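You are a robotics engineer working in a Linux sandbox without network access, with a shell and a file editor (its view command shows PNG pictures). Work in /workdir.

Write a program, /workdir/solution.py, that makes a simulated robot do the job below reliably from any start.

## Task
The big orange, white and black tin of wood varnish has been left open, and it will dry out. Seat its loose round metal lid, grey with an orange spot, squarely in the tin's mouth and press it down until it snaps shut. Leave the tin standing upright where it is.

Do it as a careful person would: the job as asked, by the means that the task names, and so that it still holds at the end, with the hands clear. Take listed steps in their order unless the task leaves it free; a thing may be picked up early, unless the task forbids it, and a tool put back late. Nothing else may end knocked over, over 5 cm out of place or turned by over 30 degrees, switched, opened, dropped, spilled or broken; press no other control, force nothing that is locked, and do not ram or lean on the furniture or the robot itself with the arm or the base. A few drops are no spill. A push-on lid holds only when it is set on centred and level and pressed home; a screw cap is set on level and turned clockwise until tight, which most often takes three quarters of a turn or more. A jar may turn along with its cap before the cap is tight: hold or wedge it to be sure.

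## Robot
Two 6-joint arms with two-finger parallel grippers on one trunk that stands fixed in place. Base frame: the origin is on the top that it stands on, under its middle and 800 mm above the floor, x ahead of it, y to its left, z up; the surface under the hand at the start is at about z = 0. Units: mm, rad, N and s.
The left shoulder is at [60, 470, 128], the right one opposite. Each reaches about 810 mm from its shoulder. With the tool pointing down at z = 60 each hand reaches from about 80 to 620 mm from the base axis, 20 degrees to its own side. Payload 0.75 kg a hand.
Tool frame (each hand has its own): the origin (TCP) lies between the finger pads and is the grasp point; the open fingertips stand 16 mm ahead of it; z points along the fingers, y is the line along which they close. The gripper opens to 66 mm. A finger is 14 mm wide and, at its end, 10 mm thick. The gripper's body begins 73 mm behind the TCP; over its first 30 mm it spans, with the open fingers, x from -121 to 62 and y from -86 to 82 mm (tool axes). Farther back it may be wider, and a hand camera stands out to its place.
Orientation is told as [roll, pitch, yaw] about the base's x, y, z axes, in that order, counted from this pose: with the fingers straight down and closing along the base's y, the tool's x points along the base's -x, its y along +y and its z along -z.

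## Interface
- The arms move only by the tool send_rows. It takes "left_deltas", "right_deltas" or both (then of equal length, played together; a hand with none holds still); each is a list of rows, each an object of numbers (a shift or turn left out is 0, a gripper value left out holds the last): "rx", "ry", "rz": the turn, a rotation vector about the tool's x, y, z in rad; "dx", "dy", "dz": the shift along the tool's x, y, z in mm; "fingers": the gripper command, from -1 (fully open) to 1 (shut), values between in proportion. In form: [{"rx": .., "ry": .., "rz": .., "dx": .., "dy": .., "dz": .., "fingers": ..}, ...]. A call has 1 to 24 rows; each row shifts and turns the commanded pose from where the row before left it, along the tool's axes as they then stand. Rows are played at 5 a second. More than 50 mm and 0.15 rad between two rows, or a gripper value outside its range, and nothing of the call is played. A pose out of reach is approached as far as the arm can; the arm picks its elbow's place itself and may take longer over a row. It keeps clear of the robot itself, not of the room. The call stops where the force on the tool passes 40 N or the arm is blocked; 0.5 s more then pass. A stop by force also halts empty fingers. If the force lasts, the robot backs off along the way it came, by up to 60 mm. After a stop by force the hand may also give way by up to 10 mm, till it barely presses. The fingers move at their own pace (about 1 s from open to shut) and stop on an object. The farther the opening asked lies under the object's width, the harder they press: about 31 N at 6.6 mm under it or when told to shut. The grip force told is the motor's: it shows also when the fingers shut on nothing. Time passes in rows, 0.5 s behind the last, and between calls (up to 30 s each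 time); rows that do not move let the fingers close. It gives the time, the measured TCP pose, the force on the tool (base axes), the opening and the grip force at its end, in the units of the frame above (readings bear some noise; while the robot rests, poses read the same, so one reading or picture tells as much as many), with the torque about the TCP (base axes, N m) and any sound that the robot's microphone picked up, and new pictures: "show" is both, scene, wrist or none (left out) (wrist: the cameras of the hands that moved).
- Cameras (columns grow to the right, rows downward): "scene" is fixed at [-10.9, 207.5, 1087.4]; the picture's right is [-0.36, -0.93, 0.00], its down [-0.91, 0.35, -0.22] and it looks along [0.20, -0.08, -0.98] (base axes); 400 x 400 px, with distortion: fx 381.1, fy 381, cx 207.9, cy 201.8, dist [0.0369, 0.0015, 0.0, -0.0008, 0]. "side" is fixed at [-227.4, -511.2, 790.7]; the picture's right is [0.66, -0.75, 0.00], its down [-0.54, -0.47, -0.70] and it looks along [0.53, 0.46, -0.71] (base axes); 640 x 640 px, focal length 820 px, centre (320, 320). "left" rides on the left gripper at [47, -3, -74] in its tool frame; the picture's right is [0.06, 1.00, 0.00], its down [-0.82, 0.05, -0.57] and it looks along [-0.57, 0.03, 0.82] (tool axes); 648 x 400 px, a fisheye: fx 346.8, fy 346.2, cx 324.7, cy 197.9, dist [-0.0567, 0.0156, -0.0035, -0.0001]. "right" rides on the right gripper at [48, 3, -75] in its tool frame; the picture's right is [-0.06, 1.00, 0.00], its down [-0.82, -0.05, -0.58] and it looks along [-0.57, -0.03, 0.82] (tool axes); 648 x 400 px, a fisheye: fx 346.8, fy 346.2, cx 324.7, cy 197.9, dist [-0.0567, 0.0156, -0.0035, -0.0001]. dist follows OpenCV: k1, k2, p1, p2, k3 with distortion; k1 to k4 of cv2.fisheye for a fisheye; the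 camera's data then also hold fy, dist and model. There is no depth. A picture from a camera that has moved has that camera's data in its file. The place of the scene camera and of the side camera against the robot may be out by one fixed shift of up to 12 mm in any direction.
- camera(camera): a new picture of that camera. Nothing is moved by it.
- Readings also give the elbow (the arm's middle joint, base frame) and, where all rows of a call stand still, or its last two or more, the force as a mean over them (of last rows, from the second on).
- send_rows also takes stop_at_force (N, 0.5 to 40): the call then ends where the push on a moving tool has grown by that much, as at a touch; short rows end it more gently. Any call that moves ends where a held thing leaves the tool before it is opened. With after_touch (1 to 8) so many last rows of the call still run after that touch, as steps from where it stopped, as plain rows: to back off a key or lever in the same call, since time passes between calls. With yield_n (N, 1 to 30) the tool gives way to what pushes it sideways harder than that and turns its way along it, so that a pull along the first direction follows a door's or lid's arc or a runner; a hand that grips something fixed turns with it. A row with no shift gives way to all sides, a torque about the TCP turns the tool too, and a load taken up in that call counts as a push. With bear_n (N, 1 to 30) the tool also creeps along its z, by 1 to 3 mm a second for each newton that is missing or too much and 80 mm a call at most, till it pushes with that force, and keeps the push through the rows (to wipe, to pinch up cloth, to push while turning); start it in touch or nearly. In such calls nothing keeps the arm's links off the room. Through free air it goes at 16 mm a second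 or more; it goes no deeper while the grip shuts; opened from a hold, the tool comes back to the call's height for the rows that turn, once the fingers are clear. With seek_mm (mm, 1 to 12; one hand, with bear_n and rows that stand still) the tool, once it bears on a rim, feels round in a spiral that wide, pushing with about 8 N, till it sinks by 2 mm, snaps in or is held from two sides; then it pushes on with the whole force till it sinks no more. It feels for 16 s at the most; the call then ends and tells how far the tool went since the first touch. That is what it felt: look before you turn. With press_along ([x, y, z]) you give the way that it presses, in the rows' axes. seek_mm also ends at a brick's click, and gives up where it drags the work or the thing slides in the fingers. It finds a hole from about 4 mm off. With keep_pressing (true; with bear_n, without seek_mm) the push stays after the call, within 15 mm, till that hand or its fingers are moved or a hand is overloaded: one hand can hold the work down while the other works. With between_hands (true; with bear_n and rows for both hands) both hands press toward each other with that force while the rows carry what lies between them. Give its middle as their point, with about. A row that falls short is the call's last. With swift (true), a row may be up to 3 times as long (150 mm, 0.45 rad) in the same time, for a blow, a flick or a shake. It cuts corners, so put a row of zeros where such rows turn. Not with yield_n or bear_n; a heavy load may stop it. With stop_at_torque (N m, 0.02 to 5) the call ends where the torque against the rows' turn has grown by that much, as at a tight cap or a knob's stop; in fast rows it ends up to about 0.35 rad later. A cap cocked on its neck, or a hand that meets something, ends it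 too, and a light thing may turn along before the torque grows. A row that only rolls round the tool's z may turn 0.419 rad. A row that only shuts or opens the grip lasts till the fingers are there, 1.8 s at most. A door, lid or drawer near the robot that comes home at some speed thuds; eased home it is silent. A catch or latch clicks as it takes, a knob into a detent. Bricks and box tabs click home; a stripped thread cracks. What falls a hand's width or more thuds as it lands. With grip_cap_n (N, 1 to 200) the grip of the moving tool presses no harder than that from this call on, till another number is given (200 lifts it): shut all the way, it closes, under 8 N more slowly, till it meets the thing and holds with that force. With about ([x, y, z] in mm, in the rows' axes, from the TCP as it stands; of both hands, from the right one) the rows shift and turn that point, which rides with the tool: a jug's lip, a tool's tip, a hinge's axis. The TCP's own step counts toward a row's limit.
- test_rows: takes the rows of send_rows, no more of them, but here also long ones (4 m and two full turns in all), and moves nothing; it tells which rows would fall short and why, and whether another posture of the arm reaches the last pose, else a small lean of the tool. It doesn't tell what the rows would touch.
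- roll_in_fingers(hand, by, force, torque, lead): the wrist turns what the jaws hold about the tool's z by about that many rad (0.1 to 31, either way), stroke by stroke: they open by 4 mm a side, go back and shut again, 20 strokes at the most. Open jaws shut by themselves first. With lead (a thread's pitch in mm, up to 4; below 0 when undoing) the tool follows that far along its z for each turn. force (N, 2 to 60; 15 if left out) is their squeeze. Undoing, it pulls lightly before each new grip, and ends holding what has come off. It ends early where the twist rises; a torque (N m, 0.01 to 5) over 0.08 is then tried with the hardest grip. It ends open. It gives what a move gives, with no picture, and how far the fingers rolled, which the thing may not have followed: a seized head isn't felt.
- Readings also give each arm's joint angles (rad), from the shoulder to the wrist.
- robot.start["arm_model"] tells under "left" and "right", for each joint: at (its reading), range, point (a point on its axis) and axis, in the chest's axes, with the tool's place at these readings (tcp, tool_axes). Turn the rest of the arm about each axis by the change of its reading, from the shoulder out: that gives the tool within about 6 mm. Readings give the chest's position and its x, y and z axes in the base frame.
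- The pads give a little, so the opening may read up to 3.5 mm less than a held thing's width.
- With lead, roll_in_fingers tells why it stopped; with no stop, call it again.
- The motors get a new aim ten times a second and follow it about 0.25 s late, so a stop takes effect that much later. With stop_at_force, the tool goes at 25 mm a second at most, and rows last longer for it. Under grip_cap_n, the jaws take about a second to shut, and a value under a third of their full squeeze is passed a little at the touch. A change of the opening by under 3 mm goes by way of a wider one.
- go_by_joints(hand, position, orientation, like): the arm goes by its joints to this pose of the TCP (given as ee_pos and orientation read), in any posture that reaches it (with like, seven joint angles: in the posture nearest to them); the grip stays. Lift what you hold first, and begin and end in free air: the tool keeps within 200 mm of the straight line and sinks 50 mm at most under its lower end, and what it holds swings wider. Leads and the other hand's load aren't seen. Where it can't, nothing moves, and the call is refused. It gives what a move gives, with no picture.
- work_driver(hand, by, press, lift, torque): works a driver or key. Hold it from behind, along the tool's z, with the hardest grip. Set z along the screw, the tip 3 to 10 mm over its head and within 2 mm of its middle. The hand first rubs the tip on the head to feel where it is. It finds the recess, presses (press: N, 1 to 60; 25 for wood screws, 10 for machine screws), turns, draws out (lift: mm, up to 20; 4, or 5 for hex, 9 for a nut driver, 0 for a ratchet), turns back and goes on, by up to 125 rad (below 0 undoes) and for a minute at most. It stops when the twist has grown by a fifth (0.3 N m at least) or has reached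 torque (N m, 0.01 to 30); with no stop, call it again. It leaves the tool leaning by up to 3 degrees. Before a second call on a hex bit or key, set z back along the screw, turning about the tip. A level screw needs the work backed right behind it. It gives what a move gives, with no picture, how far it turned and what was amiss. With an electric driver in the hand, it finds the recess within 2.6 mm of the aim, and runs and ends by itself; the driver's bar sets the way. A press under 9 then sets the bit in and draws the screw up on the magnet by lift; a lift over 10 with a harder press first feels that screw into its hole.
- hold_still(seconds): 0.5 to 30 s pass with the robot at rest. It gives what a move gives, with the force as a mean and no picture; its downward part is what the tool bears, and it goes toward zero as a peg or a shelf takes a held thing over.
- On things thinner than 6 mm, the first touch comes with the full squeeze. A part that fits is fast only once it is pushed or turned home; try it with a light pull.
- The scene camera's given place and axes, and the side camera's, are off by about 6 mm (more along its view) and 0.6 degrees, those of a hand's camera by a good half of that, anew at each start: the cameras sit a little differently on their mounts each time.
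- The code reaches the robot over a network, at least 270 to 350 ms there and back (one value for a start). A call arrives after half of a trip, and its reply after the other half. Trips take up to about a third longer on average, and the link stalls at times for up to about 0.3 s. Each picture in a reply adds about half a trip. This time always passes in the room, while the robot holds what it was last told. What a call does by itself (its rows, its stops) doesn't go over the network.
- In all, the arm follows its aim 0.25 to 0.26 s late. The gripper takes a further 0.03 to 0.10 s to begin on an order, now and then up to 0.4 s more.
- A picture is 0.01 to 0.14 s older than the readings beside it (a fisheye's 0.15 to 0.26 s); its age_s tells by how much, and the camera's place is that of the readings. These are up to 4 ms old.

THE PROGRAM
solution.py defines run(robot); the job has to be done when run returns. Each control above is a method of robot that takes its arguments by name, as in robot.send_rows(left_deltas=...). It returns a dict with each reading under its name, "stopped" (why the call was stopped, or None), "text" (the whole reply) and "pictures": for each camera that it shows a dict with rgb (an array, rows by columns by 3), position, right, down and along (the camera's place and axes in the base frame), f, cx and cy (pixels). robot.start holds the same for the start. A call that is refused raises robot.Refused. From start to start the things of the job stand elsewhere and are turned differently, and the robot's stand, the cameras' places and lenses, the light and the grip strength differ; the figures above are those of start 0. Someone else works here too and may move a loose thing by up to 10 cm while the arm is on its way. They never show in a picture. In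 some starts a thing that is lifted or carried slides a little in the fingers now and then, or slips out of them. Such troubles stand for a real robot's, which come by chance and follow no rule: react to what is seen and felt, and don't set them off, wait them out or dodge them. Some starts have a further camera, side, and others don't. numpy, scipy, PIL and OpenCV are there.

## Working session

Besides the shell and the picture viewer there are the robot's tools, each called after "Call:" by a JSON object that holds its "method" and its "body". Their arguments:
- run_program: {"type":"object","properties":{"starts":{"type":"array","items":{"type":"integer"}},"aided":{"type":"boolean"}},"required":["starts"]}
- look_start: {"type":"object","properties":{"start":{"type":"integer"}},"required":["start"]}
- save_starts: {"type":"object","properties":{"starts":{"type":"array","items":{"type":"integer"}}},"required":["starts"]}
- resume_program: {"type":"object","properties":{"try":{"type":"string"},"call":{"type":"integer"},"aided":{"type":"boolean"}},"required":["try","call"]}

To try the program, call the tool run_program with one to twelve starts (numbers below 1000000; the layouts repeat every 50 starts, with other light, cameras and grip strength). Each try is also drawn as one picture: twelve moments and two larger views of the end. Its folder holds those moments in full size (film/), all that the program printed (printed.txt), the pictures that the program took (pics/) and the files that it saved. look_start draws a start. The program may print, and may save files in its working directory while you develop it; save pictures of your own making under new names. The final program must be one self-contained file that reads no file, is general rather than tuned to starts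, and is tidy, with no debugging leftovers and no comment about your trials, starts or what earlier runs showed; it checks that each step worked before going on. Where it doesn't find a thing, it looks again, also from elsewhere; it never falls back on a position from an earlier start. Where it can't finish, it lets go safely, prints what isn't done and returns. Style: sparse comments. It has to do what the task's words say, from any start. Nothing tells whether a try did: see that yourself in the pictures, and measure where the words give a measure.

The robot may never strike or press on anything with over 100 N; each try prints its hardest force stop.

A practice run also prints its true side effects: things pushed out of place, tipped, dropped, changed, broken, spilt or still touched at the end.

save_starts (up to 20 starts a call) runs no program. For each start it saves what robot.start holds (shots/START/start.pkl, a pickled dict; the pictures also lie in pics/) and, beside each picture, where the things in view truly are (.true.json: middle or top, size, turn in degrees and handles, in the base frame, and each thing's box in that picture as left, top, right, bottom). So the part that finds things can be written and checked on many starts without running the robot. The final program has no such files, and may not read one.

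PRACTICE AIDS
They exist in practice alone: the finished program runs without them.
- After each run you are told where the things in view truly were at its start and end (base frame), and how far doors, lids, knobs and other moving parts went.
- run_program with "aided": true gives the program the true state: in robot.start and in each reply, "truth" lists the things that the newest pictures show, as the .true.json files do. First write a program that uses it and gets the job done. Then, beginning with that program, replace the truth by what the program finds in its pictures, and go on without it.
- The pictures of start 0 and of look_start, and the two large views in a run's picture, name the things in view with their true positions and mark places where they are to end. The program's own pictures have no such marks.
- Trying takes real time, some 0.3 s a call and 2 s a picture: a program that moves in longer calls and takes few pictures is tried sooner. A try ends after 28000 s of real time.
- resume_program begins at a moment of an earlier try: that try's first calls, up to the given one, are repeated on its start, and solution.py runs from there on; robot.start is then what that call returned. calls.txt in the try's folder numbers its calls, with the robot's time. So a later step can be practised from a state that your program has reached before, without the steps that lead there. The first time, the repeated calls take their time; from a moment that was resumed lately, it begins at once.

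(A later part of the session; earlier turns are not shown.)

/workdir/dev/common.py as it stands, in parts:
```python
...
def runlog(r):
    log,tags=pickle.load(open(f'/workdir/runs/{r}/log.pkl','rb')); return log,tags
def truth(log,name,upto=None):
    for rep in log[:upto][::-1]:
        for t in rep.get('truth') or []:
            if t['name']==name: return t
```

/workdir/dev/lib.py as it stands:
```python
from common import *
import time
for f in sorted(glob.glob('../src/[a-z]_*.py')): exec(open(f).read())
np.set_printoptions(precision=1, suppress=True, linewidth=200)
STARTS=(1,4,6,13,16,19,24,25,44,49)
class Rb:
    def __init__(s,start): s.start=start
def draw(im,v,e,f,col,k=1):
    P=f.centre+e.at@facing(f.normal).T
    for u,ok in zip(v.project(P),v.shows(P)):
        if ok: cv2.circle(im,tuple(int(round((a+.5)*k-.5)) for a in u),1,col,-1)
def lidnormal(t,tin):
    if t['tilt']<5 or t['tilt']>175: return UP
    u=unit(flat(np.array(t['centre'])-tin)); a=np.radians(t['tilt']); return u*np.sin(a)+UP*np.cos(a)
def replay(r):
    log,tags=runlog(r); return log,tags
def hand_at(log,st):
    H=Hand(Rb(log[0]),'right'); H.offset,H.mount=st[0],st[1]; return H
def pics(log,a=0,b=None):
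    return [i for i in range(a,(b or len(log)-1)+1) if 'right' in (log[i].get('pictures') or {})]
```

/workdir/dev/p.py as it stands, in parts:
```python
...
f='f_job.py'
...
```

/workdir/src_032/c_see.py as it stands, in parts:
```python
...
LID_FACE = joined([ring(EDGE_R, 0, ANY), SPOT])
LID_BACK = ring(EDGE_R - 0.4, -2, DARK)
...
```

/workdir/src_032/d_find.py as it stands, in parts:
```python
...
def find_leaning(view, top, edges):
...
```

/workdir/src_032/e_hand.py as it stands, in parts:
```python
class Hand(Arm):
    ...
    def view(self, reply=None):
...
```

Call:
{"method": "run_program", "body": {"starts": [4,1,10,16,26,14,3,46,35,12,11,37], "aided": true}}

```text
start 4: the program ran to its end; ended at 200 s after 75 calls; force stops 0; side effects: none; picture: runs/033_start4/film.png
truly, at the start (base frame, mm): wood varnish tin middle [143.0, -152.0, 59.0], turned 91.0 degrees; lid of the green paint middle [270.0, 145.0, 45.0], turned 180.0 degrees; lid middle [267.0, -54.0, 2.0], turned 84.0 degrees; lid of the blue paint middle [350.0, 145.0, 45.0], turned 180.0 degrees; pot of green paint middle [270.0, 145.0, 24.0], turned 180.0 degrees; pot of blue paint middle [350.0, 145.0, 24.0], turned 180.0 degrees; lid of the red paint middle [430.0, 145.0, 45.0], turned 180.0 degrees; red elbow wire middle [557.0, -52.0, 147.0]; pot of red paint middle [430.0, 145.0, 24.0], turned 180.0 degrees; teach arm upper link middle [563.0, -42.0, 127.0], turned to -0.0 degrees (shut 0.0, open 60.0); teach arm fore link middle [554.0, -68.0, 90.0], turned to 0.0 degrees (shut 0.0, open 100.0); stirring stick middle [480.0, 95.0, 2.0], turned -4.0 degrees; rinsing glass middle [265.0, 255.0, 46.0], turned 180.0 degrees; teach arm hand middle [549.0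, -51.0, 38.0], turned to 0.0 degrees (shut 0.0, open 110.0); teach arm swivel middle [587.0, -17.0, 85.0], turned to -0.0 degrees (shut 0.0, open -45.0); small wooden chair middle [627.0, -481.0, 165.0], turned 174.0 degrees
truly, at the end (base frame, mm): wood varnish tin middle [120.0, -154.0, 59.0], turned 96.0 degrees; model table middle [310.0, 375.0, 51.0], turned 172.0 degrees; paint mixing cup middle [260.0, 485.0, 23.0], turned 180.0 degrees; beeswax block middle [275.0, 590.0, 11.0], turned -85.0 degrees; model stool middle [480.0, 340.0, 38.0], turned -168.0 degrees; plywood offcut middle [410.0, 545.0, 5.0], turned -145.0 degrees; small wooden chair middle [627.0, -481.0, 165.0], turned 174.0 degrees; rinsing glass middle [265.0, 255.0, 46.0], turned 180.0 degrees; turntable plate middle [623.0, -491.0, 72.0], turned to 0.0 degrees (shut 0.0, open 90.0); blue art brush middle [430.0, 255.0, 5.0], turned -3.0 degrees; battery charger middle [520.0, 600.0, 14.0], turned -90.0 degrees; lid middle [120.0, -154.0, 119.0], turned -120.0 degrees; sanding block middle [425.0, 710.0, 15.0], turned -176.0 degrees; lid of the green paint middle [270.0, 145.0, 45.0], turned 180.0 degrees; lid of the blue paint middle [350.0, 145.0, 45.0], turned 180.0 degrees; red art brush middle [425.0, 215.0, 5.0], turned 3.0 degrees
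truly, parts that move: teach arm upper link turns from 0 (shut) to 60 (open) degrees: -0 at the start, -0 to -0 on the way, -0 at the end; teach arm fore link turns from 0 (shut) to 100 (open) degrees: 0 at the start, 0 to 0 on the way, 0 at the end; teach arm hand turns from 0 (shut) to 110 (open) degrees: 0 at the start, 0 to 0 on the way, 0 at the end; teach arm swivel turns from 0 (shut) to -45 (open) degrees: -0 at the start, -0 to -0 on the way, -0 at the end; turntable plate turns from 0 (shut) to 90 (open) degrees: 0 at the start, 0 to 0 on the way, 0 at the end
FAULT tinlay
by [36.2 17.   0. ]
The lid is shut.
drag rais lay cent pres

start 1: the program ran to its end; ended at 260 s after 92 calls; force stops 0; side effects: none; picture: runs/033_start1/film.png
truly, at the start (base frame, mm): wood varnish tin middle [204.0, -254.0, 59.0], turned -124.0 degrees; plywood offcut middle [410.0, 495.0, 5.0], turned -145.0 degrees; model table middle [310.0, 325.0, 51.0], turned 172.0 degrees; plywood offcut middle [385.0, 550.0, 5.0], turned 160.0 degrees; paint mixing cup middle [260.0, 435.0, 23.0], turned -180.0 degrees; beeswax block middle [275.0, 540.0, 11.0], turned -85.0 degrees; battery charger middle [520.0, 550.0, 14.0], turned -90.0 degrees; model stool middle [480.0, 290.0, 38.0], turned -168.0 degrees; sanding block middle [425.0, 660.0, 15.0], turned -176.0 degrees; sponge middle [275.0, 655.0, 16.0]; battery charger cord middle [574.0, 642.0, 11.0]; charging lead middle [602.0, 310.0, 2.0]; blue art brush middle [430.0, 205.0, 5.0], turned -3.0 degrees; lid middle [201.0, -180.0, 49.0], turned -180.0 degrees; rinsing glass middle [265.0, 205.0, 46.0], turned 180.0 degrees; red art brush middle [425.0, 165.0, 5.0], turned 3.0 degrees
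truly, at the end (base frame, mm): wood varnish tin middle [207.0, -254.0, 59.0], turned -126.0 degrees; model table middle [310.0, 325.0, 51.0], turned 172.0 degrees; lid middle [207.0, -254.0, 119.0], turned -3.0 degrees; paint mixing cup middle [260.0, 435.0, 23.0], turned -180.0 degrees; beeswax block middle [275.0, 540.0, 11.0], turned -85.0 degrees; plywood offcut middle [410.0, 495.0, 5.0], turned -145.0 degrees; plywood offcut middle [385.0, 550.0, 5.0], turned 160.0 degrees; small wooden chair middle [627.0, -531.0, 165.0], turned 174.0 degrees; model stool middle [480.0, 290.0, 38.0], turned -168.0 degrees; sponge middle [275.0, 655.0, 16.0]; rinsing glass middle [265.0, 205.0, 46.0], turned 180.0 degrees; battery charger middle [520.0, 550.0, 14.0], turned -90.0 degrees; sanding block middle [425.0, 660.0, 15.0], turned -176.0 degrees; turntable plate middle [624.0, -541.0, 72.0], turned to 0.0 degrees (shut 0.0, open 90.0); blue art brush middle [430.0, 205.0, 5.0], turned -3.0 degrees; red art brush middle [425.0, 165.0, 5.0], turned 3.0 degrees
truly, parts that move: teach arm upper link turns from 0 (shut) to 60 (open) degrees: -0 at the start, -0 to -0 on the way, -0 at the end; teach arm fore link turns from 0 (shut) to 100 (open) degrees: 0 at the start, 0 to 0 on the way, 0 at the end; turntable plate turns from 0 (shut) to 90 (open) degrees: 0 at the start, 0 to 0 on the way, 0 at the end; teach arm hand turns from 0 (shut) to 110 (open) degrees: 0 at the start, 0 to 0 on the way, 0 at the end; teach arm swivel turns from 0 (shut) to -45 (open) degrees: -0 at the start, -0 to -0 on the way, -0 at the end
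FAULT slip
dropped at [ 101.  -189.4  241.2]
Setback: the lid has slipped out
The lid is shut.
take lay rais lay cent pres put_

start 10: the program ran to its end; ended at 333 s after 124 calls; force stops 0; side effects: none; picture: runs/033_start10/film.png
truly, at the start (base frame, mm): wood varnish tin middle [133.0, -34.0, 59.0], turned -5.0 degrees; model table middle [310.0, 325.0, 51.0], turned 172.0 degrees; plywood offcut middle [410.0, 495.0, 5.0], turned -145.0 degrees; plywood offcut middle [385.0, 550.0, 5.0], turned 160.0 degrees; paint mixing cup middle [260.0, 435.0, 23.0], turned 180.0 degrees; model stool middle [480.0, 290.0, 38.0], turned -168.0 degrees; beeswax block middle [275.0, 540.0, 11.0], turned -85.0 degrees; battery charger middle [520.0, 550.0, 14.0], turned -90.0 degrees; sanding block middle [425.0, 660.0, 15.0], turned -176.0 degrees; lid middle [200.0, -155.0, 2.0], turned 180.0 degrees; sponge middle [275.0, 655.0, 16.0]; battery charger plug middle [628.0, 665.0, 78.0], turned -90.0 degrees; teach arm fore link middle [554.0, -118.0, 90.0], turned to 0.0 degrees (shut 0.0, open 100.0); battery charger cord middle [574.0, 642.0, 11.0]; teach arm upper link middle [563.0, -92.0, 127.0], turned to -0.0 degrees (shut 0.0, open 60.0); charging lead middle [603.0, 310.0, 2.0]
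truly, at the end (base frame, mm): wood varnish tin middle [135.0, -37.0, 59.0], turned -5.0 degrees; model table middle [310.0, 325.0, 51.0], turned 172.0 degrees; paint mixing cup middle [260.0, 435.0, 23.0], turned 180.0 degrees; beeswax block middle [275.0, 540.0, 11.0], turned -85.0 degrees; plywood offcut middle [410.0, 495.0, 5.0], turned -145.0 degrees; plywood offcut middle [385.0, 550.0, 5.0], turned 160.0 degrees; model stool middle [480.0, 290.0, 38.0], turned -168.0 degrees; small wooden chair middle [627.0, -531.0, 165.0], turned 174.0 degrees; sponge middle [275.0, 655.0, 16.0]; rinsing glass middle [265.0, 205.0, 46.0], turned 180.0 degrees; battery charger middle [520.0, 550.0, 14.0], turned -90.0 degrees; sanding block middle [425.0, 660.0, 15.0], turned -176.0 degrees; turntable plate middle [623.0, -541.0, 72.0], turned to 0.0 degrees (shut 0.0, open 90.0); blue art brush middle [430.0, 205.0, 5.0], turned -3.0 degrees; red art brush middle [425.0, 165.0, 5.0], turned 3.0 degrees; lid of the green paint middle [270.0, 95.0, 45.0], turned 180.0 degrees
truly, parts that move: teach arm fore link turns from 0 (shut) to 100 (open) degrees: 0 at the start, 0 to 0 on the way, 0 at the end; teach arm upper link turns from 0 (shut) to 60 (open) degrees: -0 at the start, -0 to -0 on the way, -0 at the end; teach arm hand turns from 0 (shut) to 110 (open) degrees: 0 at the start, 0 to 0 on the way, 0 at the end; turntable plate turns from 0 (shut) to 90 (open) degrees: 0 at the start, 0 to 0 on the way, 0 at the end; teach arm swivel turns from 0 (shut) to -45 (open) degrees: -0 at the start, -0 to -0 on the way, -0 at the end
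FAULT slip
dropped at [ 181.9 -161.2  248.9]
Setback: the lid has slipped out
The lid is shut.
drag rais lay drag rais lay cent pres put_

start 16: the program ran to its end; ended at 371 s after 137 calls; force stops 0; side effects: none; picture: runs/033_start16/film.png
truly, at the start (base frame, mm): wood varnish tin middle [145.0, -128.0, 59.0], turned -155.0 degrees; model table middle [310.0, 325.0, 51.0], turned 172.0 degrees; plywood offcut middle [410.0, 495.0, 5.0], turned -145.0 degrees; plywood offcut middle [385.0, 550.0, 5.0], turned 160.0 degrees; paint mixing cup middle [260.0, 435.0, 23.0], turned 180.0 degrees; model stool middle [480.0, 290.0, 38.0], turned -168.0 degrees; beeswax block middle [275.0, 540.0, 11.0], turned -85.0 degrees; battery charger middle [520.0, 550.0, 14.0], turned -90.0 degrees; lid middle [260.0, -211.0, 2.0], turned -68.0 degrees; sanding block middle [425.0, 660.0, 15.0], turned -176.0 degrees; sponge middle [275.0, 655.0, 16.0]; battery charger plug middle [628.0, 665.0, 78.0], turned -90.0 degrees; battery charger cord middle [574.0, 642.0, 11.0]; charging lead middle [603.0, 310.0, 2.0]; blue art brush middle [430.0, 205.0, 5.0], turned -3.0 degrees; rinsing glass middle [265.0, 205.0, 46.0], turned 180.0 degrees
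truly, at the end (base frame, mm): wood varnish tin middle [149.0, -129.0, 59.0], turned -152.0 degrees; model table middle [310.0, 325.0, 51.0], turned 172.0 degrees; paint mixing cup middle [260.0, 435.0, 23.0], turned 180.0 degrees; beeswax block middle [275.0, 540.0, 11.0], turned -85.0 degrees; plywood offcut middle [410.0, 495.0, 5.0], turned -145.0 degrees; plywood offcut middle [385.0, 550.0, 5.0], turned 160.0 degrees; model stool middle [480.0, 290.0, 38.0], turned -168.0 degrees; sponge middle [275.0, 655.0, 16.0]; small wooden chair middle [627.0, -531.0, 165.0], turned 174.0 degrees; rinsing glass middle [265.0, 205.0, 46.0], turned 180.0 degrees; battery charger middle [520.0, 550.0, 14.0], turned -90.0 degrees; sanding block middle [425.0, 660.0, 15.0], turned -176.0 degrees; lid middle [149.0, -129.0, 119.0], turned -152.0 degrees; turntable plate middle [623.0, -541.0, 72.0], turned to 0.0 degrees (shut 0.0, open 90.0); blue art brush middle [430.0, 205.0, 5.0], turned -3.0 degrees; red art brush middle [425.0, 165.0, 5.0], turned 3.0 degrees
truly, parts that move: teach arm fore link turns from 0 (shut) to 100 (open) degrees: 0 at the start, 0 to 0 on the way, 0 at the end; turntable plate turns from 0 (shut) to 90 (open) degrees: 0 at the start, 0 to 0 on the way, 0 at the end; teach arm upper link turns from 0 (shut) to 60 (open) degrees: -0 at the start, -0 to -0 on the way, -0 at the end; teach arm hand turns from 0 (shut) to 110 (open) degrees: 0 at the start, 0 to 0 on the way, 0 at the end; teach arm swivel turns from 0 (shut) to -45 (open) degrees: -0 at the start, -0 to -0 on the way, -0 at the end
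FAULT slip
dropped at [ 277.4 -171.   247.3]
Setback: the lid has slipped out
The lid is shut.
drag rais lay drag drag rais lay cent pres put_

start 26: the program ran to its end; ended at 648 s after 144 calls; force stops 0; side effects: none; picture: runs/033_start26/film.png
truly, at the start (base frame, mm): wood varnish tin middle [79.0, -235.0, 59.0], turned -81.0 degrees; sanding block middle [425.0, 510.0, 15.0], turned -176.0 degrees; plywood offcut middle [385.0, 400.0, 5.0], turned 160.0 degrees; sponge middle [275.0, 505.0, 16.0]; battery charger middle [520.0, 400.0, 14.0], turned -90.0 degrees; plywood offcut middle [410.0, 345.0, 5.0], turned -145.0 degrees; beeswax block middle [275.0, 390.0, 11.0], turned -85.0 degrees; battery charger plug middle [628.0, 515.0, 78.0], turned -90.0 degrees; battery charger cord middle [574.0, 492.0, 11.0]; paint mixing cup middle [260.0, 285.0, 23.0], turned -180.0 degrees; lid middle [200.0, -305.0, 2.0], turned 180.0 degrees; teach arm fore link middle [554.0, -267.0, 90.0], turned to 0.0 degrees (shut 0.0, open 100.0); teach arm upper link middle [563.0, -242.0, 127.0], turned to -0.0 degrees (shut 0.0, open 60.0); model table middle [310.0, 175.0, 51.0], turned 172.0 degrees; teach arm hand middle [549.0, -251.0, 38.0], turned to 0.0 degrees (shut 0.0, open 110.0); small wooden chair middle [627.0, -681.0, 165.0], turned 174.0 degrees
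truly, at the end (base frame, mm): wood varnish tin middle [59.0, -225.0, 59.0], turned -85.0 degrees; sponge middle [275.0, 505.0, 16.0]; beeswax block middle [275.0, 390.0, 11.0], turned -85.0 degrees; plywood offcut middle [385.0, 400.0, 5.0], turned 160.0 degrees; sanding block middle [425.0, 510.0, 15.0], turned -176.0 degrees; paint mixing cup middle [260.0, 285.0, 23.0], turned -180.0 degrees; plywood offcut middle [410.0, 345.0, 5.0], turned -145.0 degrees; model table middle [310.0, 175.0, 51.0], turned 172.0 degrees; battery charger middle [520.0, 400.0, 14.0], turned -90.0 degrees; teach arm upper link middle [563.0, -242.0, 127.0], turned to -0.0 degrees (shut 0.0, open 60.0); teach arm fore link middle [554.0, -267.0, 90.0], turned to 0.0 degrees (shut 0.0, open 100.0); lid middle [133.0, -262.0, 44.0], turned -80.0 degrees; battery charger plug middle [628.0, 515.0, 78.0], turned -90.0 degrees; battery charger cord middle [574.0, 492.0, 11.0]; small wooden chair middle [627.0, -681.0, 165.0], turned 174.0 degrees; teach arm hand middle [549.0, -251.0, 38.0], turned to 0.0 degrees (shut 0.0, open 110.0)
truly, parts that move: teach arm fore link turns from 0 (shut) to 100 (open) degrees: 0 at the start, 0 to 0 on the way, 0 at the end; teach arm upper link turns from 0 (shut) to 60 (open) degrees: -0 at the start, -0 to -0 on the way, -0 at the end; teach arm hand turns from 0 (shut) to 110 (open) degrees: 0 at the start, 0 to 0 on the way, 0 at the end; teach arm swivel turns from 0 (shut) to -45 (open) degrees: -0 at the start, -0 to -0 on the way, -0 at the end
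FAULT slip
dropped at [ 192.5 -295.1  195.2]
Setback: the lid has slipped out
Setback: the lid is nowhere to be seen
Setback: the lid is nowhere to be seen
Setback: the lid is nowhere to be seen
Setback: the lid is nowhere to be seen
Setback: the lid is nowhere to be seen
Setback: the lid is nowhere to be seen
Setback: the lid is nowhere to be seen
Not done: the lid is not shut on the tin.
Not done: the tin stands about 17 mm from where it stood.
drag rais lay

start 14: the program ran to its end; ended at 203 s after 63 calls; force stops 0; side effects: none; picture: runs/033_start14/film.png
truly, at the start (base frame, mm): wood varnish tin middle [158.0, -190.0, 59.0], turned -92.0 degrees; model table middle [310.0, 375.0, 51.0], turned 172.0 degrees; small wooden chair middle [627.0, -481.0, 165.0], turned 174.0 degrees; model stool middle [480.0, 340.0, 38.0], turned -168.0 degrees; plywood offcut middle [410.0, 545.0, 5.0], turned -145.0 degrees; paint mixing cup middle [260.0, 485.0, 23.0], turned 180.0 degrees; plywood offcut middle [385.0, 600.0, 5.0], turned 160.0 degrees; turntable plate middle [623.0, -491.0, 72.0], turned to 0.0 degrees (shut 0.0, open 90.0); beeswax block middle [275.0, 590.0, 11.0], turned -85.0 degrees; battery charger middle [520.0, 600.0, 14.0], turned -90.0 degrees; blue art brush middle [430.0, 255.0, 5.0], turned -3.0 degrees; rinsing glass middle [265.0, 255.0, 46.0], turned 180.0 degrees; sanding block middle [425.0, 710.0, 15.0], turned -176.0 degrees; charging lead middle [603.0, 360.0, 2.0]; stubby brush middle [712.0, -473.0, 82.0], turned -142.0 degrees; red art brush middle [425.0, 215.0, 5.0], turned 3.0 degrees
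truly, at the end (base frame, mm): wood varnish tin middle [159.0, -192.0, 59.0], turned -92.0 degrees; model table middle [310.0, 375.0, 51.0], turned 172.0 degrees; paint mixing cup middle [260.0, 485.0, 23.0], turned 180.0 degrees; model stool middle [480.0, 340.0, 38.0], turned -168.0 degrees; beeswax block middle [275.0, 590.0, 11.0], turned -85.0 degrees; plywood offcut middle [410.0, 545.0, 5.0], turned -145.0 degrees; rinsing glass middle [265.0, 255.0, 46.0], turned 180.0 degrees; lid middle [159.0, -192.0, 119.0], turned 164.0 degrees; plywood offcut middle [385.0, 600.0, 5.0], turned 160.0 degrees; small wooden chair middle [627.0, -481.0, 165.0], turned 174.0 degrees; blue art brush middle [430.0, 255.0, 5.0], turned -3.0 degrees; sponge middle [275.0, 705.0, 16.0]; turntable plate middle [623.0, -491.0, 72.0], turned to 0.0 degrees (shut 0.0, open 90.0); battery charger middle [520.0, 600.0, 14.0], turned -90.0 degrees; lid of the green paint middle [270.0, 145.0, 45.0], turned 180.0 degrees; lid of the blue paint middle [350.0, 145.0, 45.0], turned 180.0 degrees
truly, parts that move: turntable plate turns from 0 (shut) to 90 (open) degrees: 0 at the start, 0 to 0 on the way, 0 at the end; teach arm fore link turns from 0 (shut) to 100 (open) degrees: 0 at the start, 0 to 0 on the way, 0 at the end; teach arm upper link turns from 0 (shut) to 60 (open) degrees: -0 at the start, -0 to -0 on the way, -0 at the end; teach arm hand turns from 0 (shut) to 110 (open) degrees: 0 at the start, 0 to 0 on the way, 0 at the end
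FAULT both
by [ 29.7 -40.3   0. ]
Setback: the close look doesn't show things where they were
The lid is shut.
take lay cent cent pres

start 3: the program ran to its end; ended at 248 s after 99 calls; force stops 0; side effects: none; picture: runs/033_start3/film.png
truly, at the start (base frame, mm): wood varnish tin middle [96.0, -159.0, 59.0], turned -33.0 degrees; plywood offcut middle [410.0, 495.0, 5.0], turned -145.0 degrees; model table middle [310.0, 325.0, 51.0], turned 172.0 degrees; plywood offcut middle [385.0, 550.0, 5.0], turned 160.0 degrees; paint mixing cup middle [260.0, 435.0, 23.0], turned 180.0 degrees; beeswax block middle [275.0, 540.0, 11.0], turned -85.0 degrees; battery charger middle [520.0, 550.0, 14.0], turned -90.0 degrees; model stool middle [480.0, 290.0, 38.0], turned -168.0 degrees; sanding block middle [425.0, 660.0, 15.0], turned -176.0 degrees; sponge middle [275.0, 655.0, 16.0]; battery charger plug middle [628.0, 665.0, 78.0], turned -90.0 degrees; charging lead middle [603.0, 310.0, 2.0]; blue art brush middle [430.0, 205.0, 5.0], turned -3.0 degrees; rinsing glass middle [265.0, 205.0, 46.0], turned 180.0 degrees; small wooden chair middle [627.0, -531.0, 165.0], turned 174.0 degrees; red art brush middle [425.0, 165.0, 5.0], turned 3.0 degrees
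truly, at the end (base frame, mm): wood varnish tin middle [101.0, -157.0, 59.0], turned -31.0 degrees; model table middle [310.0, 325.0, 51.0], turned 172.0 degrees; paint mixing cup middle [260.0, 435.0, 23.0], turned 180.0 degrees; beeswax block middle [275.0, 540.0, 11.0], turned -85.0 degrees; plywood offcut middle [410.0, 495.0, 5.0], turned -145.0 degrees; plywood offcut middle [385.0, 550.0, 5.0], turned 160.0 degrees; model stool middle [480.0, 290.0, 38.0], turned -168.0 degrees; sponge middle [275.0, 655.0, 16.0]; small wooden chair middle [627.0, -531.0, 165.0], turned 174.0 degrees; rinsing glass middle [265.0, 205.0, 46.0], turned 180.0 degrees; battery charger middle [520.0, 550.0, 14.0], turned -90.0 degrees; sanding block middle [425.0, 660.0, 15.0], turned -176.0 degrees; lid middle [101.0, -157.0, 119.0], turned 18.0 degrees; turntable plate middle [623.0, -541.0, 72.0], turned to 0.0 degrees (shut 0.0, open 90.0); blue art brush middle [430.0, 205.0, 5.0], turned -3.0 degrees; red art brush middle [425.0, 165.0, 5.0], turned 3.0 degrees
truly, parts that move: turntable plate turns from 0 (shut) to 90 (open) degrees: 0 at the start, 0 to 0 on the way, 0 at the end; teach arm fore link turns from 0 (shut) to 100 (open) degrees: 0 at the start, 0 to 0 on the way, 0 at the end; teach arm upper link turns from 0 (shut) to 60 (open) degrees: -0 at the start, -0 to -0 on the way, -0 at the end; teach arm hand turns from 0 (shut) to 110 (open) degrees: 0 at the start, 0 to 0 on the way, 0 at the end; teach arm swivel turns from 0 (shut) to -45 (open) degrees: -0 at the start, -0 to -0 on the way, -0 at the end
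FAULT late
by 0.43290601442189014
Setback: the fingers didn't get the lid
The lid is shut.
rais drag rais lay cent pres put_

start 46: the program ran to its end; ended at 263 s after 103 calls; force stops 0; side effects: none; picture: runs/033_start46/film.png
truly, at the start (base frame, mm): wood varnish tin middle [84.0, -215.0, 59.0], turned -42.0 degrees; sanding block middle [425.0, 510.0, 15.0], turned -176.0 degrees; plywood offcut middle [385.0, 400.0, 5.0], turned 160.0 degrees; sponge middle [275.0, 505.0, 16.0]; teach arm upper link middle [563.0, -242.0, 127.0], turned to -0.0 degrees (shut 0.0, open 60.0); battery charger plug middle [628.0, 515.0, 78.0], turned -90.0 degrees; battery charger middle [520.0, 400.0, 14.0], turned -90.0 degrees; plywood offcut middle [410.0, 345.0, 5.0], turned -145.0 degrees; teach arm fore link middle [554.0, -268.0, 90.0], turned to 0.0 degrees (shut 0.0, open 100.0); beeswax block middle [275.0, 390.0, 11.0], turned -85.0 degrees; battery charger cord middle [574.0, 492.0, 11.0]; lid middle [200.0, -305.0, 2.0], turned 180.0 degrees; teach arm hand middle [549.0, -251.0, 38.0], turned to 0.0 degrees (shut 0.0, open 110.0); paint mixing cup middle [260.0, 285.0, 23.0], turned 180.0 degrees; teach arm swivel middle [587.0, -217.0, 85.0], turned to -0.0 degrees (shut 0.0, open -45.0); model table middle [310.0, 175.0, 51.0], turned 172.0 degrees
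truly, at the end (base frame, mm): wood varnish tin middle [80.0, -211.0, 59.0], turned -43.0 degrees; sponge middle [275.0, 505.0, 16.0]; beeswax block middle [275.0, 390.0, 11.0], turned -85.0 degrees; plywood offcut middle [385.0, 400.0, 5.0], turned 160.0 degrees; sanding block middle [425.0, 510.0, 15.0], turned -176.0 degrees; paint mixing cup middle [260.0, 285.0, 23.0], turned 180.0 degrees; plywood offcut middle [410.0, 345.0, 5.0], turned -145.0 degrees; model table middle [310.0, 175.0, 51.0], turned 172.0 degrees; battery charger middle [520.0, 400.0, 14.0], turned -90.0 degrees; teach arm upper link middle [563.0, -242.0, 127.0], turned to -0.0 degrees (shut 0.0, open 60.0); teach arm fore link middle [554.0, -268.0, 90.0], turned to 0.0 degrees (shut 0.0, open 100.0); lid middle [81.0, -211.0, 119.0], turned -156.0 degrees; battery charger plug middle [628.0, 515.0, 78.0], turned -90.0 degrees; battery charger cord middle [574.0, 492.0, 11.0]; teach arm hand middle [549.0, -251.0, 38.0], turned to 0.0 degrees (shut 0.0, open 110.0); small wooden chair middle [627.0, -681.0, 165.0], turned 174.0 degrees
truly, parts that move: teach arm upper link turns from 0 (shut) to 60 (open) degrees: -0 at the start, -0 to -0 on the way, -0 at the end; teach arm fore link turns from 0 (shut) to 100 (open) degrees: 0 at the start, 0 to 0 on the way, 0 at the end; teach arm hand turns from 0 (shut) to 110 (open) degrees: 0 at the start, 0 to 0 on the way, 0 at the end; teach arm swivel turns from 0 (shut) to -45 (open) degrees: -0 at the start, -0 to -0 on the way, -0 at the end
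FAULT late
by -0.6027067009472598
Setback: the arm was stopped: out of reach
The lid is shut.
drag drag rais rais lay cent pres put_

start 35: the program ran to its end; ended at 320 s after 109 calls; force stops 0; side effects: none; picture: runs/033_start35/film.png
truly, at the start (base frame, mm): wood varnish tin middle [131.0, 61.0, 59.0], turned 25.0 degrees; lid of the green paint middle [270.0, 195.0, 45.0], turned 180.0 degrees; lid of the blue paint middle [350.0, 195.0, 45.0], turned 180.0 degrees; red elbow wire middle [557.0, -2.0, 147.0]; pot of green paint middle [270.0, 195.0, 24.0], turned 180.0 degrees; teach arm upper link middle [563.0, 8.0, 127.0], turned to -0.0 degrees (shut 0.0, open 60.0); teach arm fore link middle [554.0, -18.0, 90.0], turned to 0.0 degrees (shut 0.0, open 100.0); pot of blue paint middle [350.0, 195.0, 24.0], turned 180.0 degrees; lid of the red paint middle [430.0, 195.0, 45.0], turned 180.0 degrees; lid middle [200.0, -55.0, 2.0], turned 180.0 degrees; rinsing glass middle [265.0, 305.0, 46.0], turned 180.0 degrees; pot of red paint middle [430.0, 195.0, 24.0], turned 180.0 degrees; teach arm hand middle [549.0, -1.0, 38.0], turned to 0.0 degrees (shut 0.0, open 110.0); model table middle [310.0, 425.0, 51.0], turned 172.0 degrees; teach arm swivel middle [587.0, 33.0, 85.0], turned to -0.0 degrees (shut 0.0, open -45.0); red art brush middle [425.0, 265.0, 5.0], turned 3.0 degrees
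truly, at the end (base frame, mm): wood varnish tin middle [129.0, 59.0, 59.0], turned 22.0 degrees; model table middle [310.0, 425.0, 51.0], turned 172.0 degrees; paint mixing cup middle [260.0, 535.0, 23.0], turned 180.0 degrees; model stool middle [480.0, 390.0, 38.0], turned -168.0 degrees; rinsing glass middle [265.0, 305.0, 46.0], turned 180.0 degrees; plywood offcut middle [410.0, 595.0, 5.0], turned -145.0 degrees; beeswax block middle [275.0, 640.0, 11.0], turned -85.0 degrees; blue art brush middle [430.0, 305.0, 5.0], turned -3.0 degrees; small wooden chair middle [627.0, -431.0, 165.0], turned 174.0 degrees; plywood offcut middle [385.0, 650.0, 5.0], turned 160.0 degrees; lid of the blue paint middle [350.0, 195.0, 45.0], turned 180.0 degrees; lid of the green paint middle [270.0, 195.0, 45.0], turned 180.0 degrees; red art brush middle [425.0, 265.0, 5.0], turned 3.0 degrees; lid of the red paint middle [430.0, 195.0, 45.0], turned 180.0 degrees; pot of blue paint middle [350.0, 195.0, 24.0], turned 180.0 degrees; pot of green paint middle [270.0, 195.0, 24.0], turned 180.0 degrees
truly, parts that move: teach arm upper link turns from 0 (shut) to 60 (open) degrees: -0 at the start, -0 to -0 on the way, -0 at the end; teach arm fore link turns from 0 (shut) to 100 (open) degrees: 0 at the start, 0 to 0 on the way, 0 at the end; teach arm hand turns from 0 (shut) to 110 (open) degrees: 0 at the start, 0 to 0 on the way, 0 at the end; teach arm swivel turns from 0 (shut) to -45 (open) degrees: -0 at the start, -0 to -0 on the way, -0 at the end; turntable plate turns from 0 (shut) to 90 (open) degrees: 0 at the start, 0 to 0 on the way, 0 at the end
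FAULT lid
by [-34.8 -24.6   0. ]
Setback: the close look doesn't show things where they were
The lid is shut.
drag drag rais lay cent cent pres put_

start 12: the program ran to its end; ended at 234 s after 87 calls; force stops 0; side effects: none; picture: runs/033_start12/film.png
truly, at the start (base frame, mm): wood varnish tin middle [62.0, -122.0, 59.0], turned -81.0 degrees; plywood offcut middle [410.0, 495.0, 5.0], turned -145.0 degrees; model table middle [310.0, 325.0, 51.0], turned 172.0 degrees; plywood offcut middle [385.0, 550.0, 5.0], turned 160.0 degrees; paint mixing cup middle [260.0, 435.0, 23.0], turned -180.0 degrees; beeswax block middle [275.0, 540.0, 11.0], turned -85.0 degrees; battery charger middle [520.0, 550.0, 14.0], turned -90.0 degrees; model stool middle [480.0, 290.0, 38.0], turned -168.0 degrees; sanding block middle [425.0, 660.0, 15.0], turned -176.0 degrees; sponge middle [275.0, 655.0, 16.0]; charging lead middle [602.0, 310.0, 2.0]; blue art brush middle [430.0, 205.0, 5.0], turned -3.0 degrees; rinsing glass middle [265.0, 205.0, 46.0], turned 180.0 degrees; red art brush middle [425.0, 165.0, 5.0], turned 3.0 degrees; small wooden chair middle [627.0, -531.0, 165.0], turned 174.0 degrees; lid of the red paint middle [430.0, 95.0, 45.0], turned 180.0 degrees
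truly, at the end (base frame, mm): wood varnish tin middle [62.0, -121.0, 59.0], turned -82.0 degrees; model table middle [310.0, 325.0, 51.0], turned 172.0 degrees; paint mixing cup middle [260.0, 435.0, 23.0], turned -180.0 degrees; beeswax block middle [275.0, 540.0, 11.0], turned -85.0 degrees; plywood offcut middle [410.0, 495.0, 5.0], turned -145.0 degrees; plywood offcut middle [385.0, 550.0, 5.0], turned 160.0 degrees; model stool middle [480.0, 290.0, 38.0], turned -168.0 degrees; small wooden chair middle [627.0, -531.0, 165.0], turned 174.0 degrees; sponge middle [275.0, 655.0, 16.0]; rinsing glass middle [265.0, 205.0, 46.0], turned 180.0 degrees; battery charger middle [520.0, 550.0, 14.0], turned -90.0 degrees; sanding block middle [425.0, 660.0, 15.0], turned -176.0 degrees; turntable plate middle [624.0, -541.0, 72.0], turned to 0.0 degrees (shut 0.0, open 90.0); blue art brush middle [430.0, 205.0, 5.0], turned -3.0 degrees; red art brush middle [425.0, 165.0, 5.0], turned 3.0 degrees; lid of the green paint middle [270.0, 95.0, 45.0], turned 180.0 degrees
truly, parts that move: turntable plate turns from 0 (shut) to 90 (open) degrees: 0 at the start, 0 to 0 on the way, 0 at the end; teach arm fore link turns from 0 (shut) to 100 (open) degrees: 0 at the start, 0 to 0 on the way, 0 at the end; teach arm hand turns from 0 (shut) to 110 (open) degrees: 0 at the start, 0 to 0 on the way, 0 at the end; teach arm upper link turns from 0 (shut) to 60 (open) degrees: -0 at the start, -0 to -0 on the way, -0 at the end
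FAULT slide
by [11.8  0.   4.2]
The lid is shut.
drag rais lay cent pres put_

start 11: the program ran to its end; ended at 280 s after 100 calls; force stops 0; side effects: none; picture: runs/033_start11/film.png
truly, at the start (base frame, mm): wood varnish tin middle [162.0, -110.0, 59.0], turned -70.0 degrees; plywood offcut middle [410.0, 495.0, 5.0], turned -145.0 degrees; model table middle [310.0, 325.0, 51.0], turned 172.0 degrees; plywood offcut middle [385.0, 550.0, 5.0], turned 160.0 degrees; paint mixing cup middle [260.0, 435.0, 23.0], turned 180.0 degrees; beeswax block middle [275.0, 540.0, 11.0], turned -85.0 degrees; battery charger middle [520.0, 550.0, 14.0], turned -90.0 degrees; model stool middle [480.0, 290.0, 38.0], turned -168.0 degrees; sanding block middle [425.0, 660.0, 15.0], turned -176.0 degrees; sponge middle [275.0, 655.0, 16.0]; battery charger cord middle [574.0, 642.0, 11.0]; battery charger plug middle [628.0, 665.0, 78.0], turned -90.0 degrees; charging lead middle [603.0, 310.0, 2.0]; blue art brush middle [430.0, 205.0, 5.0], turned -3.0 degrees; rinsing glass middle [265.0, 205.0, 46.0], turned 180.0 degrees; lid middle [240.0, -223.0, 2.0], turned -116.0 degrees
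truly, at the end (base frame, mm): wood varnish tin middle [160.0, -113.0, 59.0], turned -67.0 degrees; model table middle [310.0, 325.0, 51.0], turned 172.0 degrees; paint mixing cup middle [260.0, 435.0, 23.0], turned 180.0 degrees; beeswax block middle [275.0, 540.0, 11.0], turned -85.0 degrees; plywood offcut middle [410.0, 495.0, 5.0], turned -145.0 degrees; plywood offcut middle [385.0, 550.0, 5.0], turned 160.0 degrees; model stool middle [480.0, 290.0, 38.0], turned -168.0 degrees; small wooden chair middle [627.0, -531.0, 165.0], turned 174.0 degrees; sponge middle [275.0, 655.0, 16.0]; rinsing glass middle [265.0, 205.0, 46.0], turned 180.0 degrees; battery charger middle [520.0, 550.0, 14.0], turned -90.0 degrees; sanding block middle [425.0, 660.0, 15.0], turned -176.0 degrees; turntable plate middle [623.0, -541.0, 72.0], turned to 0.0 degrees (shut 0.0, open 90.0); blue art brush middle [430.0, 205.0, 5.0], turned -3.0 degrees; lid middle [159.0, -114.0, 119.0], turned -95.0 degrees; red art brush middle [425.0, 165.0, 5.0], turned 3.0 degrees
truly, parts that move: turntable plate turns from 0 (shut) to 90 (open) degrees: 0 at the start, 0 to 0 on the way, 0 at the end; teach arm upper link turns from 0 (shut) to 60 (open) degrees: -0 at the start, -0 to -0 on the way, -0 at the end; teach arm fore link turns from 0 (shut) to 100 (open) degrees: 0 at the start, 0 to 0 on the way, 0 at the end; teach arm hand turns from 0 (shut) to 110 (open) degrees: 0 at the start, 0 to 0 on the way, 0 at the end; teach arm swivel turns from 0 (shut) to -45 (open) degrees: -0 at the start, -0 to -0 on the way, -0 at the end
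FAULT scan
by [10.2 93.   0. ]
Setback: the hand's camera doesn't find the tin
The lid is shut.
drag rais lay cent pres put_

start 37: the program ran to its end; ended at 249 s after 89 calls; force stops 0; side effects: none; picture: runs/033_start37/film.png
truly, at the start (base frame, mm): wood varnish tin middle [143.0, -37.0, 59.0], turned -175.0 degrees; lid middle [288.0, -70.0, 2.0], turned -28.0 degrees; lid of the green paint middle [270.0, 195.0, 45.0], turned 180.0 degrees; lid of the blue paint middle [350.0, 195.0, 45.0], turned 180.0 degrees; pot of green paint middle [270.0, 195.0, 24.0], turned 180.0 degrees; pot of blue paint middle [350.0, 195.0, 24.0], turned 180.0 degrees; lid of the red paint middle [430.0, 195.0, 45.0], turned 180.0 degrees; teach arm upper link middle [563.0, 8.0, 127.0], turned to -0.0 degrees (shut 0.0, open 60.0); teach arm fore link middle [554.0, -17.0, 90.0], turned to 0.0 degrees (shut 0.0, open 100.0); pot of red paint middle [430.0, 195.0, 24.0], turned 180.0 degrees; stirring stick middle [480.0, 145.0, 2.0], turned -4.0 degrees; teach arm hand middle [549.0, -1.0, 38.0], turned to 0.0 degrees (shut 0.0, open 110.0); teach arm swivel middle [587.0, 33.0, 85.0], turned to -0.0 degrees (shut 0.0, open -45.0); rinsing glass middle [265.0, 305.0, 46.0], turned 180.0 degrees; red art brush middle [425.0, 265.0, 5.0], turned 3.0 degrees; yellow signal wire middle [619.0, -8.0, 68.0]
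truly, at the end (base frame, mm): wood varnish tin middle [147.0, -39.0, 59.0], turned -177.0 degrees; model table middle [310.0, 425.0, 51.0], turned 172.0 degrees; paint mixing cup middle [260.0, 535.0, 23.0], turned -180.0 degrees; model stool middle [480.0, 390.0, 38.0], turned -168.0 degrees; rinsing glass middle [265.0, 305.0, 46.0], turned 180.0 degrees; beeswax block middle [275.0, 640.0, 11.0], turned -85.0 degrees; small wooden chair middle [627.0, -431.0, 165.0], turned 174.0 degrees; blue art brush middle [430.0, 305.0, 5.0], turned -3.0 degrees; lid of the green paint middle [270.0, 195.0, 45.0], turned 180.0 degrees; lid of the blue paint middle [350.0, 195.0, 45.0], turned 180.0 degrees; red art brush middle [425.0, 265.0, 5.0], turned 3.0 degrees; lid of the red paint middle [430.0, 195.0, 45.0], turned 180.0 degrees; pot of green paint middle [270.0, 195.0, 24.0], turned 180.0 degrees; pot of blue paint middle [350.0, 195.0, 24.0], turned 180.0 degrees; turntable plate middle [624.0, -441.0, 72.0], turned to 0.0 degrees (shut 0.0, open 90.0); pot of red paint middle [430.0, 195.0, 24.0], turned 180.0 degrees
truly, parts that move: teach arm upper link turns from 0 (shut) to 60 (open) degrees: -0 at the start, -0 to -0 on the way, -0 at the end; teach arm fore link turns from 0 (shut) to 100 (open) degrees: 0 at the start, 0 to 0 on the way, 0 at the end; teach arm hand turns from 0 (shut) to 110 (open) degrees: 0 at the start, 0 to 0 on the way, 0 at the end; teach arm swivel turns from 0 (shut) to -45 (open) degrees: -0 at the start, -0 to -0 on the way, -0 at the end; turntable plate turns from 0 (shut) to 90 (open) degrees: 0 at the start, 0 to 0 on the way, 0 at the end
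FAULT tin
by [ 9.7 38.4  0. ]
Setback: the close look doesn't show things where they were
The lid is shut.
drag drag rais lay cent pres put_
```

```bash
cd /workdir/dev; cat ../runs/033_start26/stages.txt | head -16; grep -v look_close ../runs/033_start46/stages.txt | head -12; cat > x3.py <<'E'
from lib import *
log,tags=runlog('033_start26')
t=[t for t in tags if t[0]=='survey'][2]; print(t[:3], truth(log,'lid'))
I=pics(log,t[1],t[2]); print(I)
H=hand_at(log,t[3]); top=t[3][2]; ims=[]
for i in I:
    v=H.view(log[i]); im=log[i]['pictures']['right']['rgb'].copy()
    print(i,v.eye, [ (f and (f.centre,f.normal,round(f.score,2))) for f in (find_leaning(v,top,LID_FACE),find_leaning(v,top,LID_BACK))])
    ims.append(im)
while len(ims)%2: ims.append(ims[0]*0)
cv2.imwrite('v.png',np.vstack([np.hstack(ims[k:k+2]) for k in range(0,len(ims),2)])[...,::-1])
E
rm -f v.png; python3 x3.py
```

```text
FAULT slip
prepare 7 off [-0.  -0.6 -0.1  2.1  2.1  0.8]
survey 9 F [120.8 -69.4   3. ] t1 home [ 0.6 -2.1] | [121. -70.   2.] t0
look_close 11 fix [0.3 6.2 1.1] 0.69
drag 22 
survey 24 F [100.5 -54.7   3. ] t0 home [ 1.1 -2. ] | [101. -55.   2.] t0
look_close 26 fix [ 0.2  4.2 -0.2] 0.82
raise_flat 44 open 2.2
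HEARD 46 thud
lay 49 
survey 62 
survey 76 
survey 88 
survey 103 
survey 116 
survey 128 
FAULT late
prepare 7 off [-0.  -0.6 -0.6  0.6 -1.   0.3]
survey 9 F [115.8 -90.1   3. ] t0 home [ 0.8 -0.5] | [116. -90.   2.] t0
drag 20 
survey 22 F [107.6 -81.7   3. ] t0 home [ 0.9 -0.2] | [108. -81.   2.] t0
drag 34 
survey 36 F [ 94.3 -66.2   3. ] t1 home [ 1.2 -0.3] | [ 94. -66.   2.] t0
raise_flat 39 open 48.1
survey 43 F [ 93.9 -66.1   3. ] t0 home [ 1.  -0.5] | [ 94. -66.   2.] t0
raise_flat 61 open 2.5
lay 70 
survey 72 F [ 35.3  -8.5 120. ] t0 home [-16.5   9.1] | [ 35.  -8. 119.] t0
('survey', 50, 62) {'name': 'lid', 'centre': [133.0, -262.0, 44.0], 'size': [105.0, 105.0, 4.0], 'yaw': -80.0, 'tilt': 124, 'foot_top_z': [-18.0, 106.0]}
[50, 53, 55, 56, 58, 60, 62]
50 [ 116.8 -263.9  314.1] [None, None]
53 [  48.6 -224.2  361.1] [None, None]
55 [ 239.7 -300.1  305.2] [None, None]
56 [164.2 -88.8 255.3] [None, None]
58 [  54.4 -348.6  344. ] [None, None]
60 [-20.7 -75.6 320.9] [None, None]
62 [-133.8 -330.   302.1] [None, None]
```

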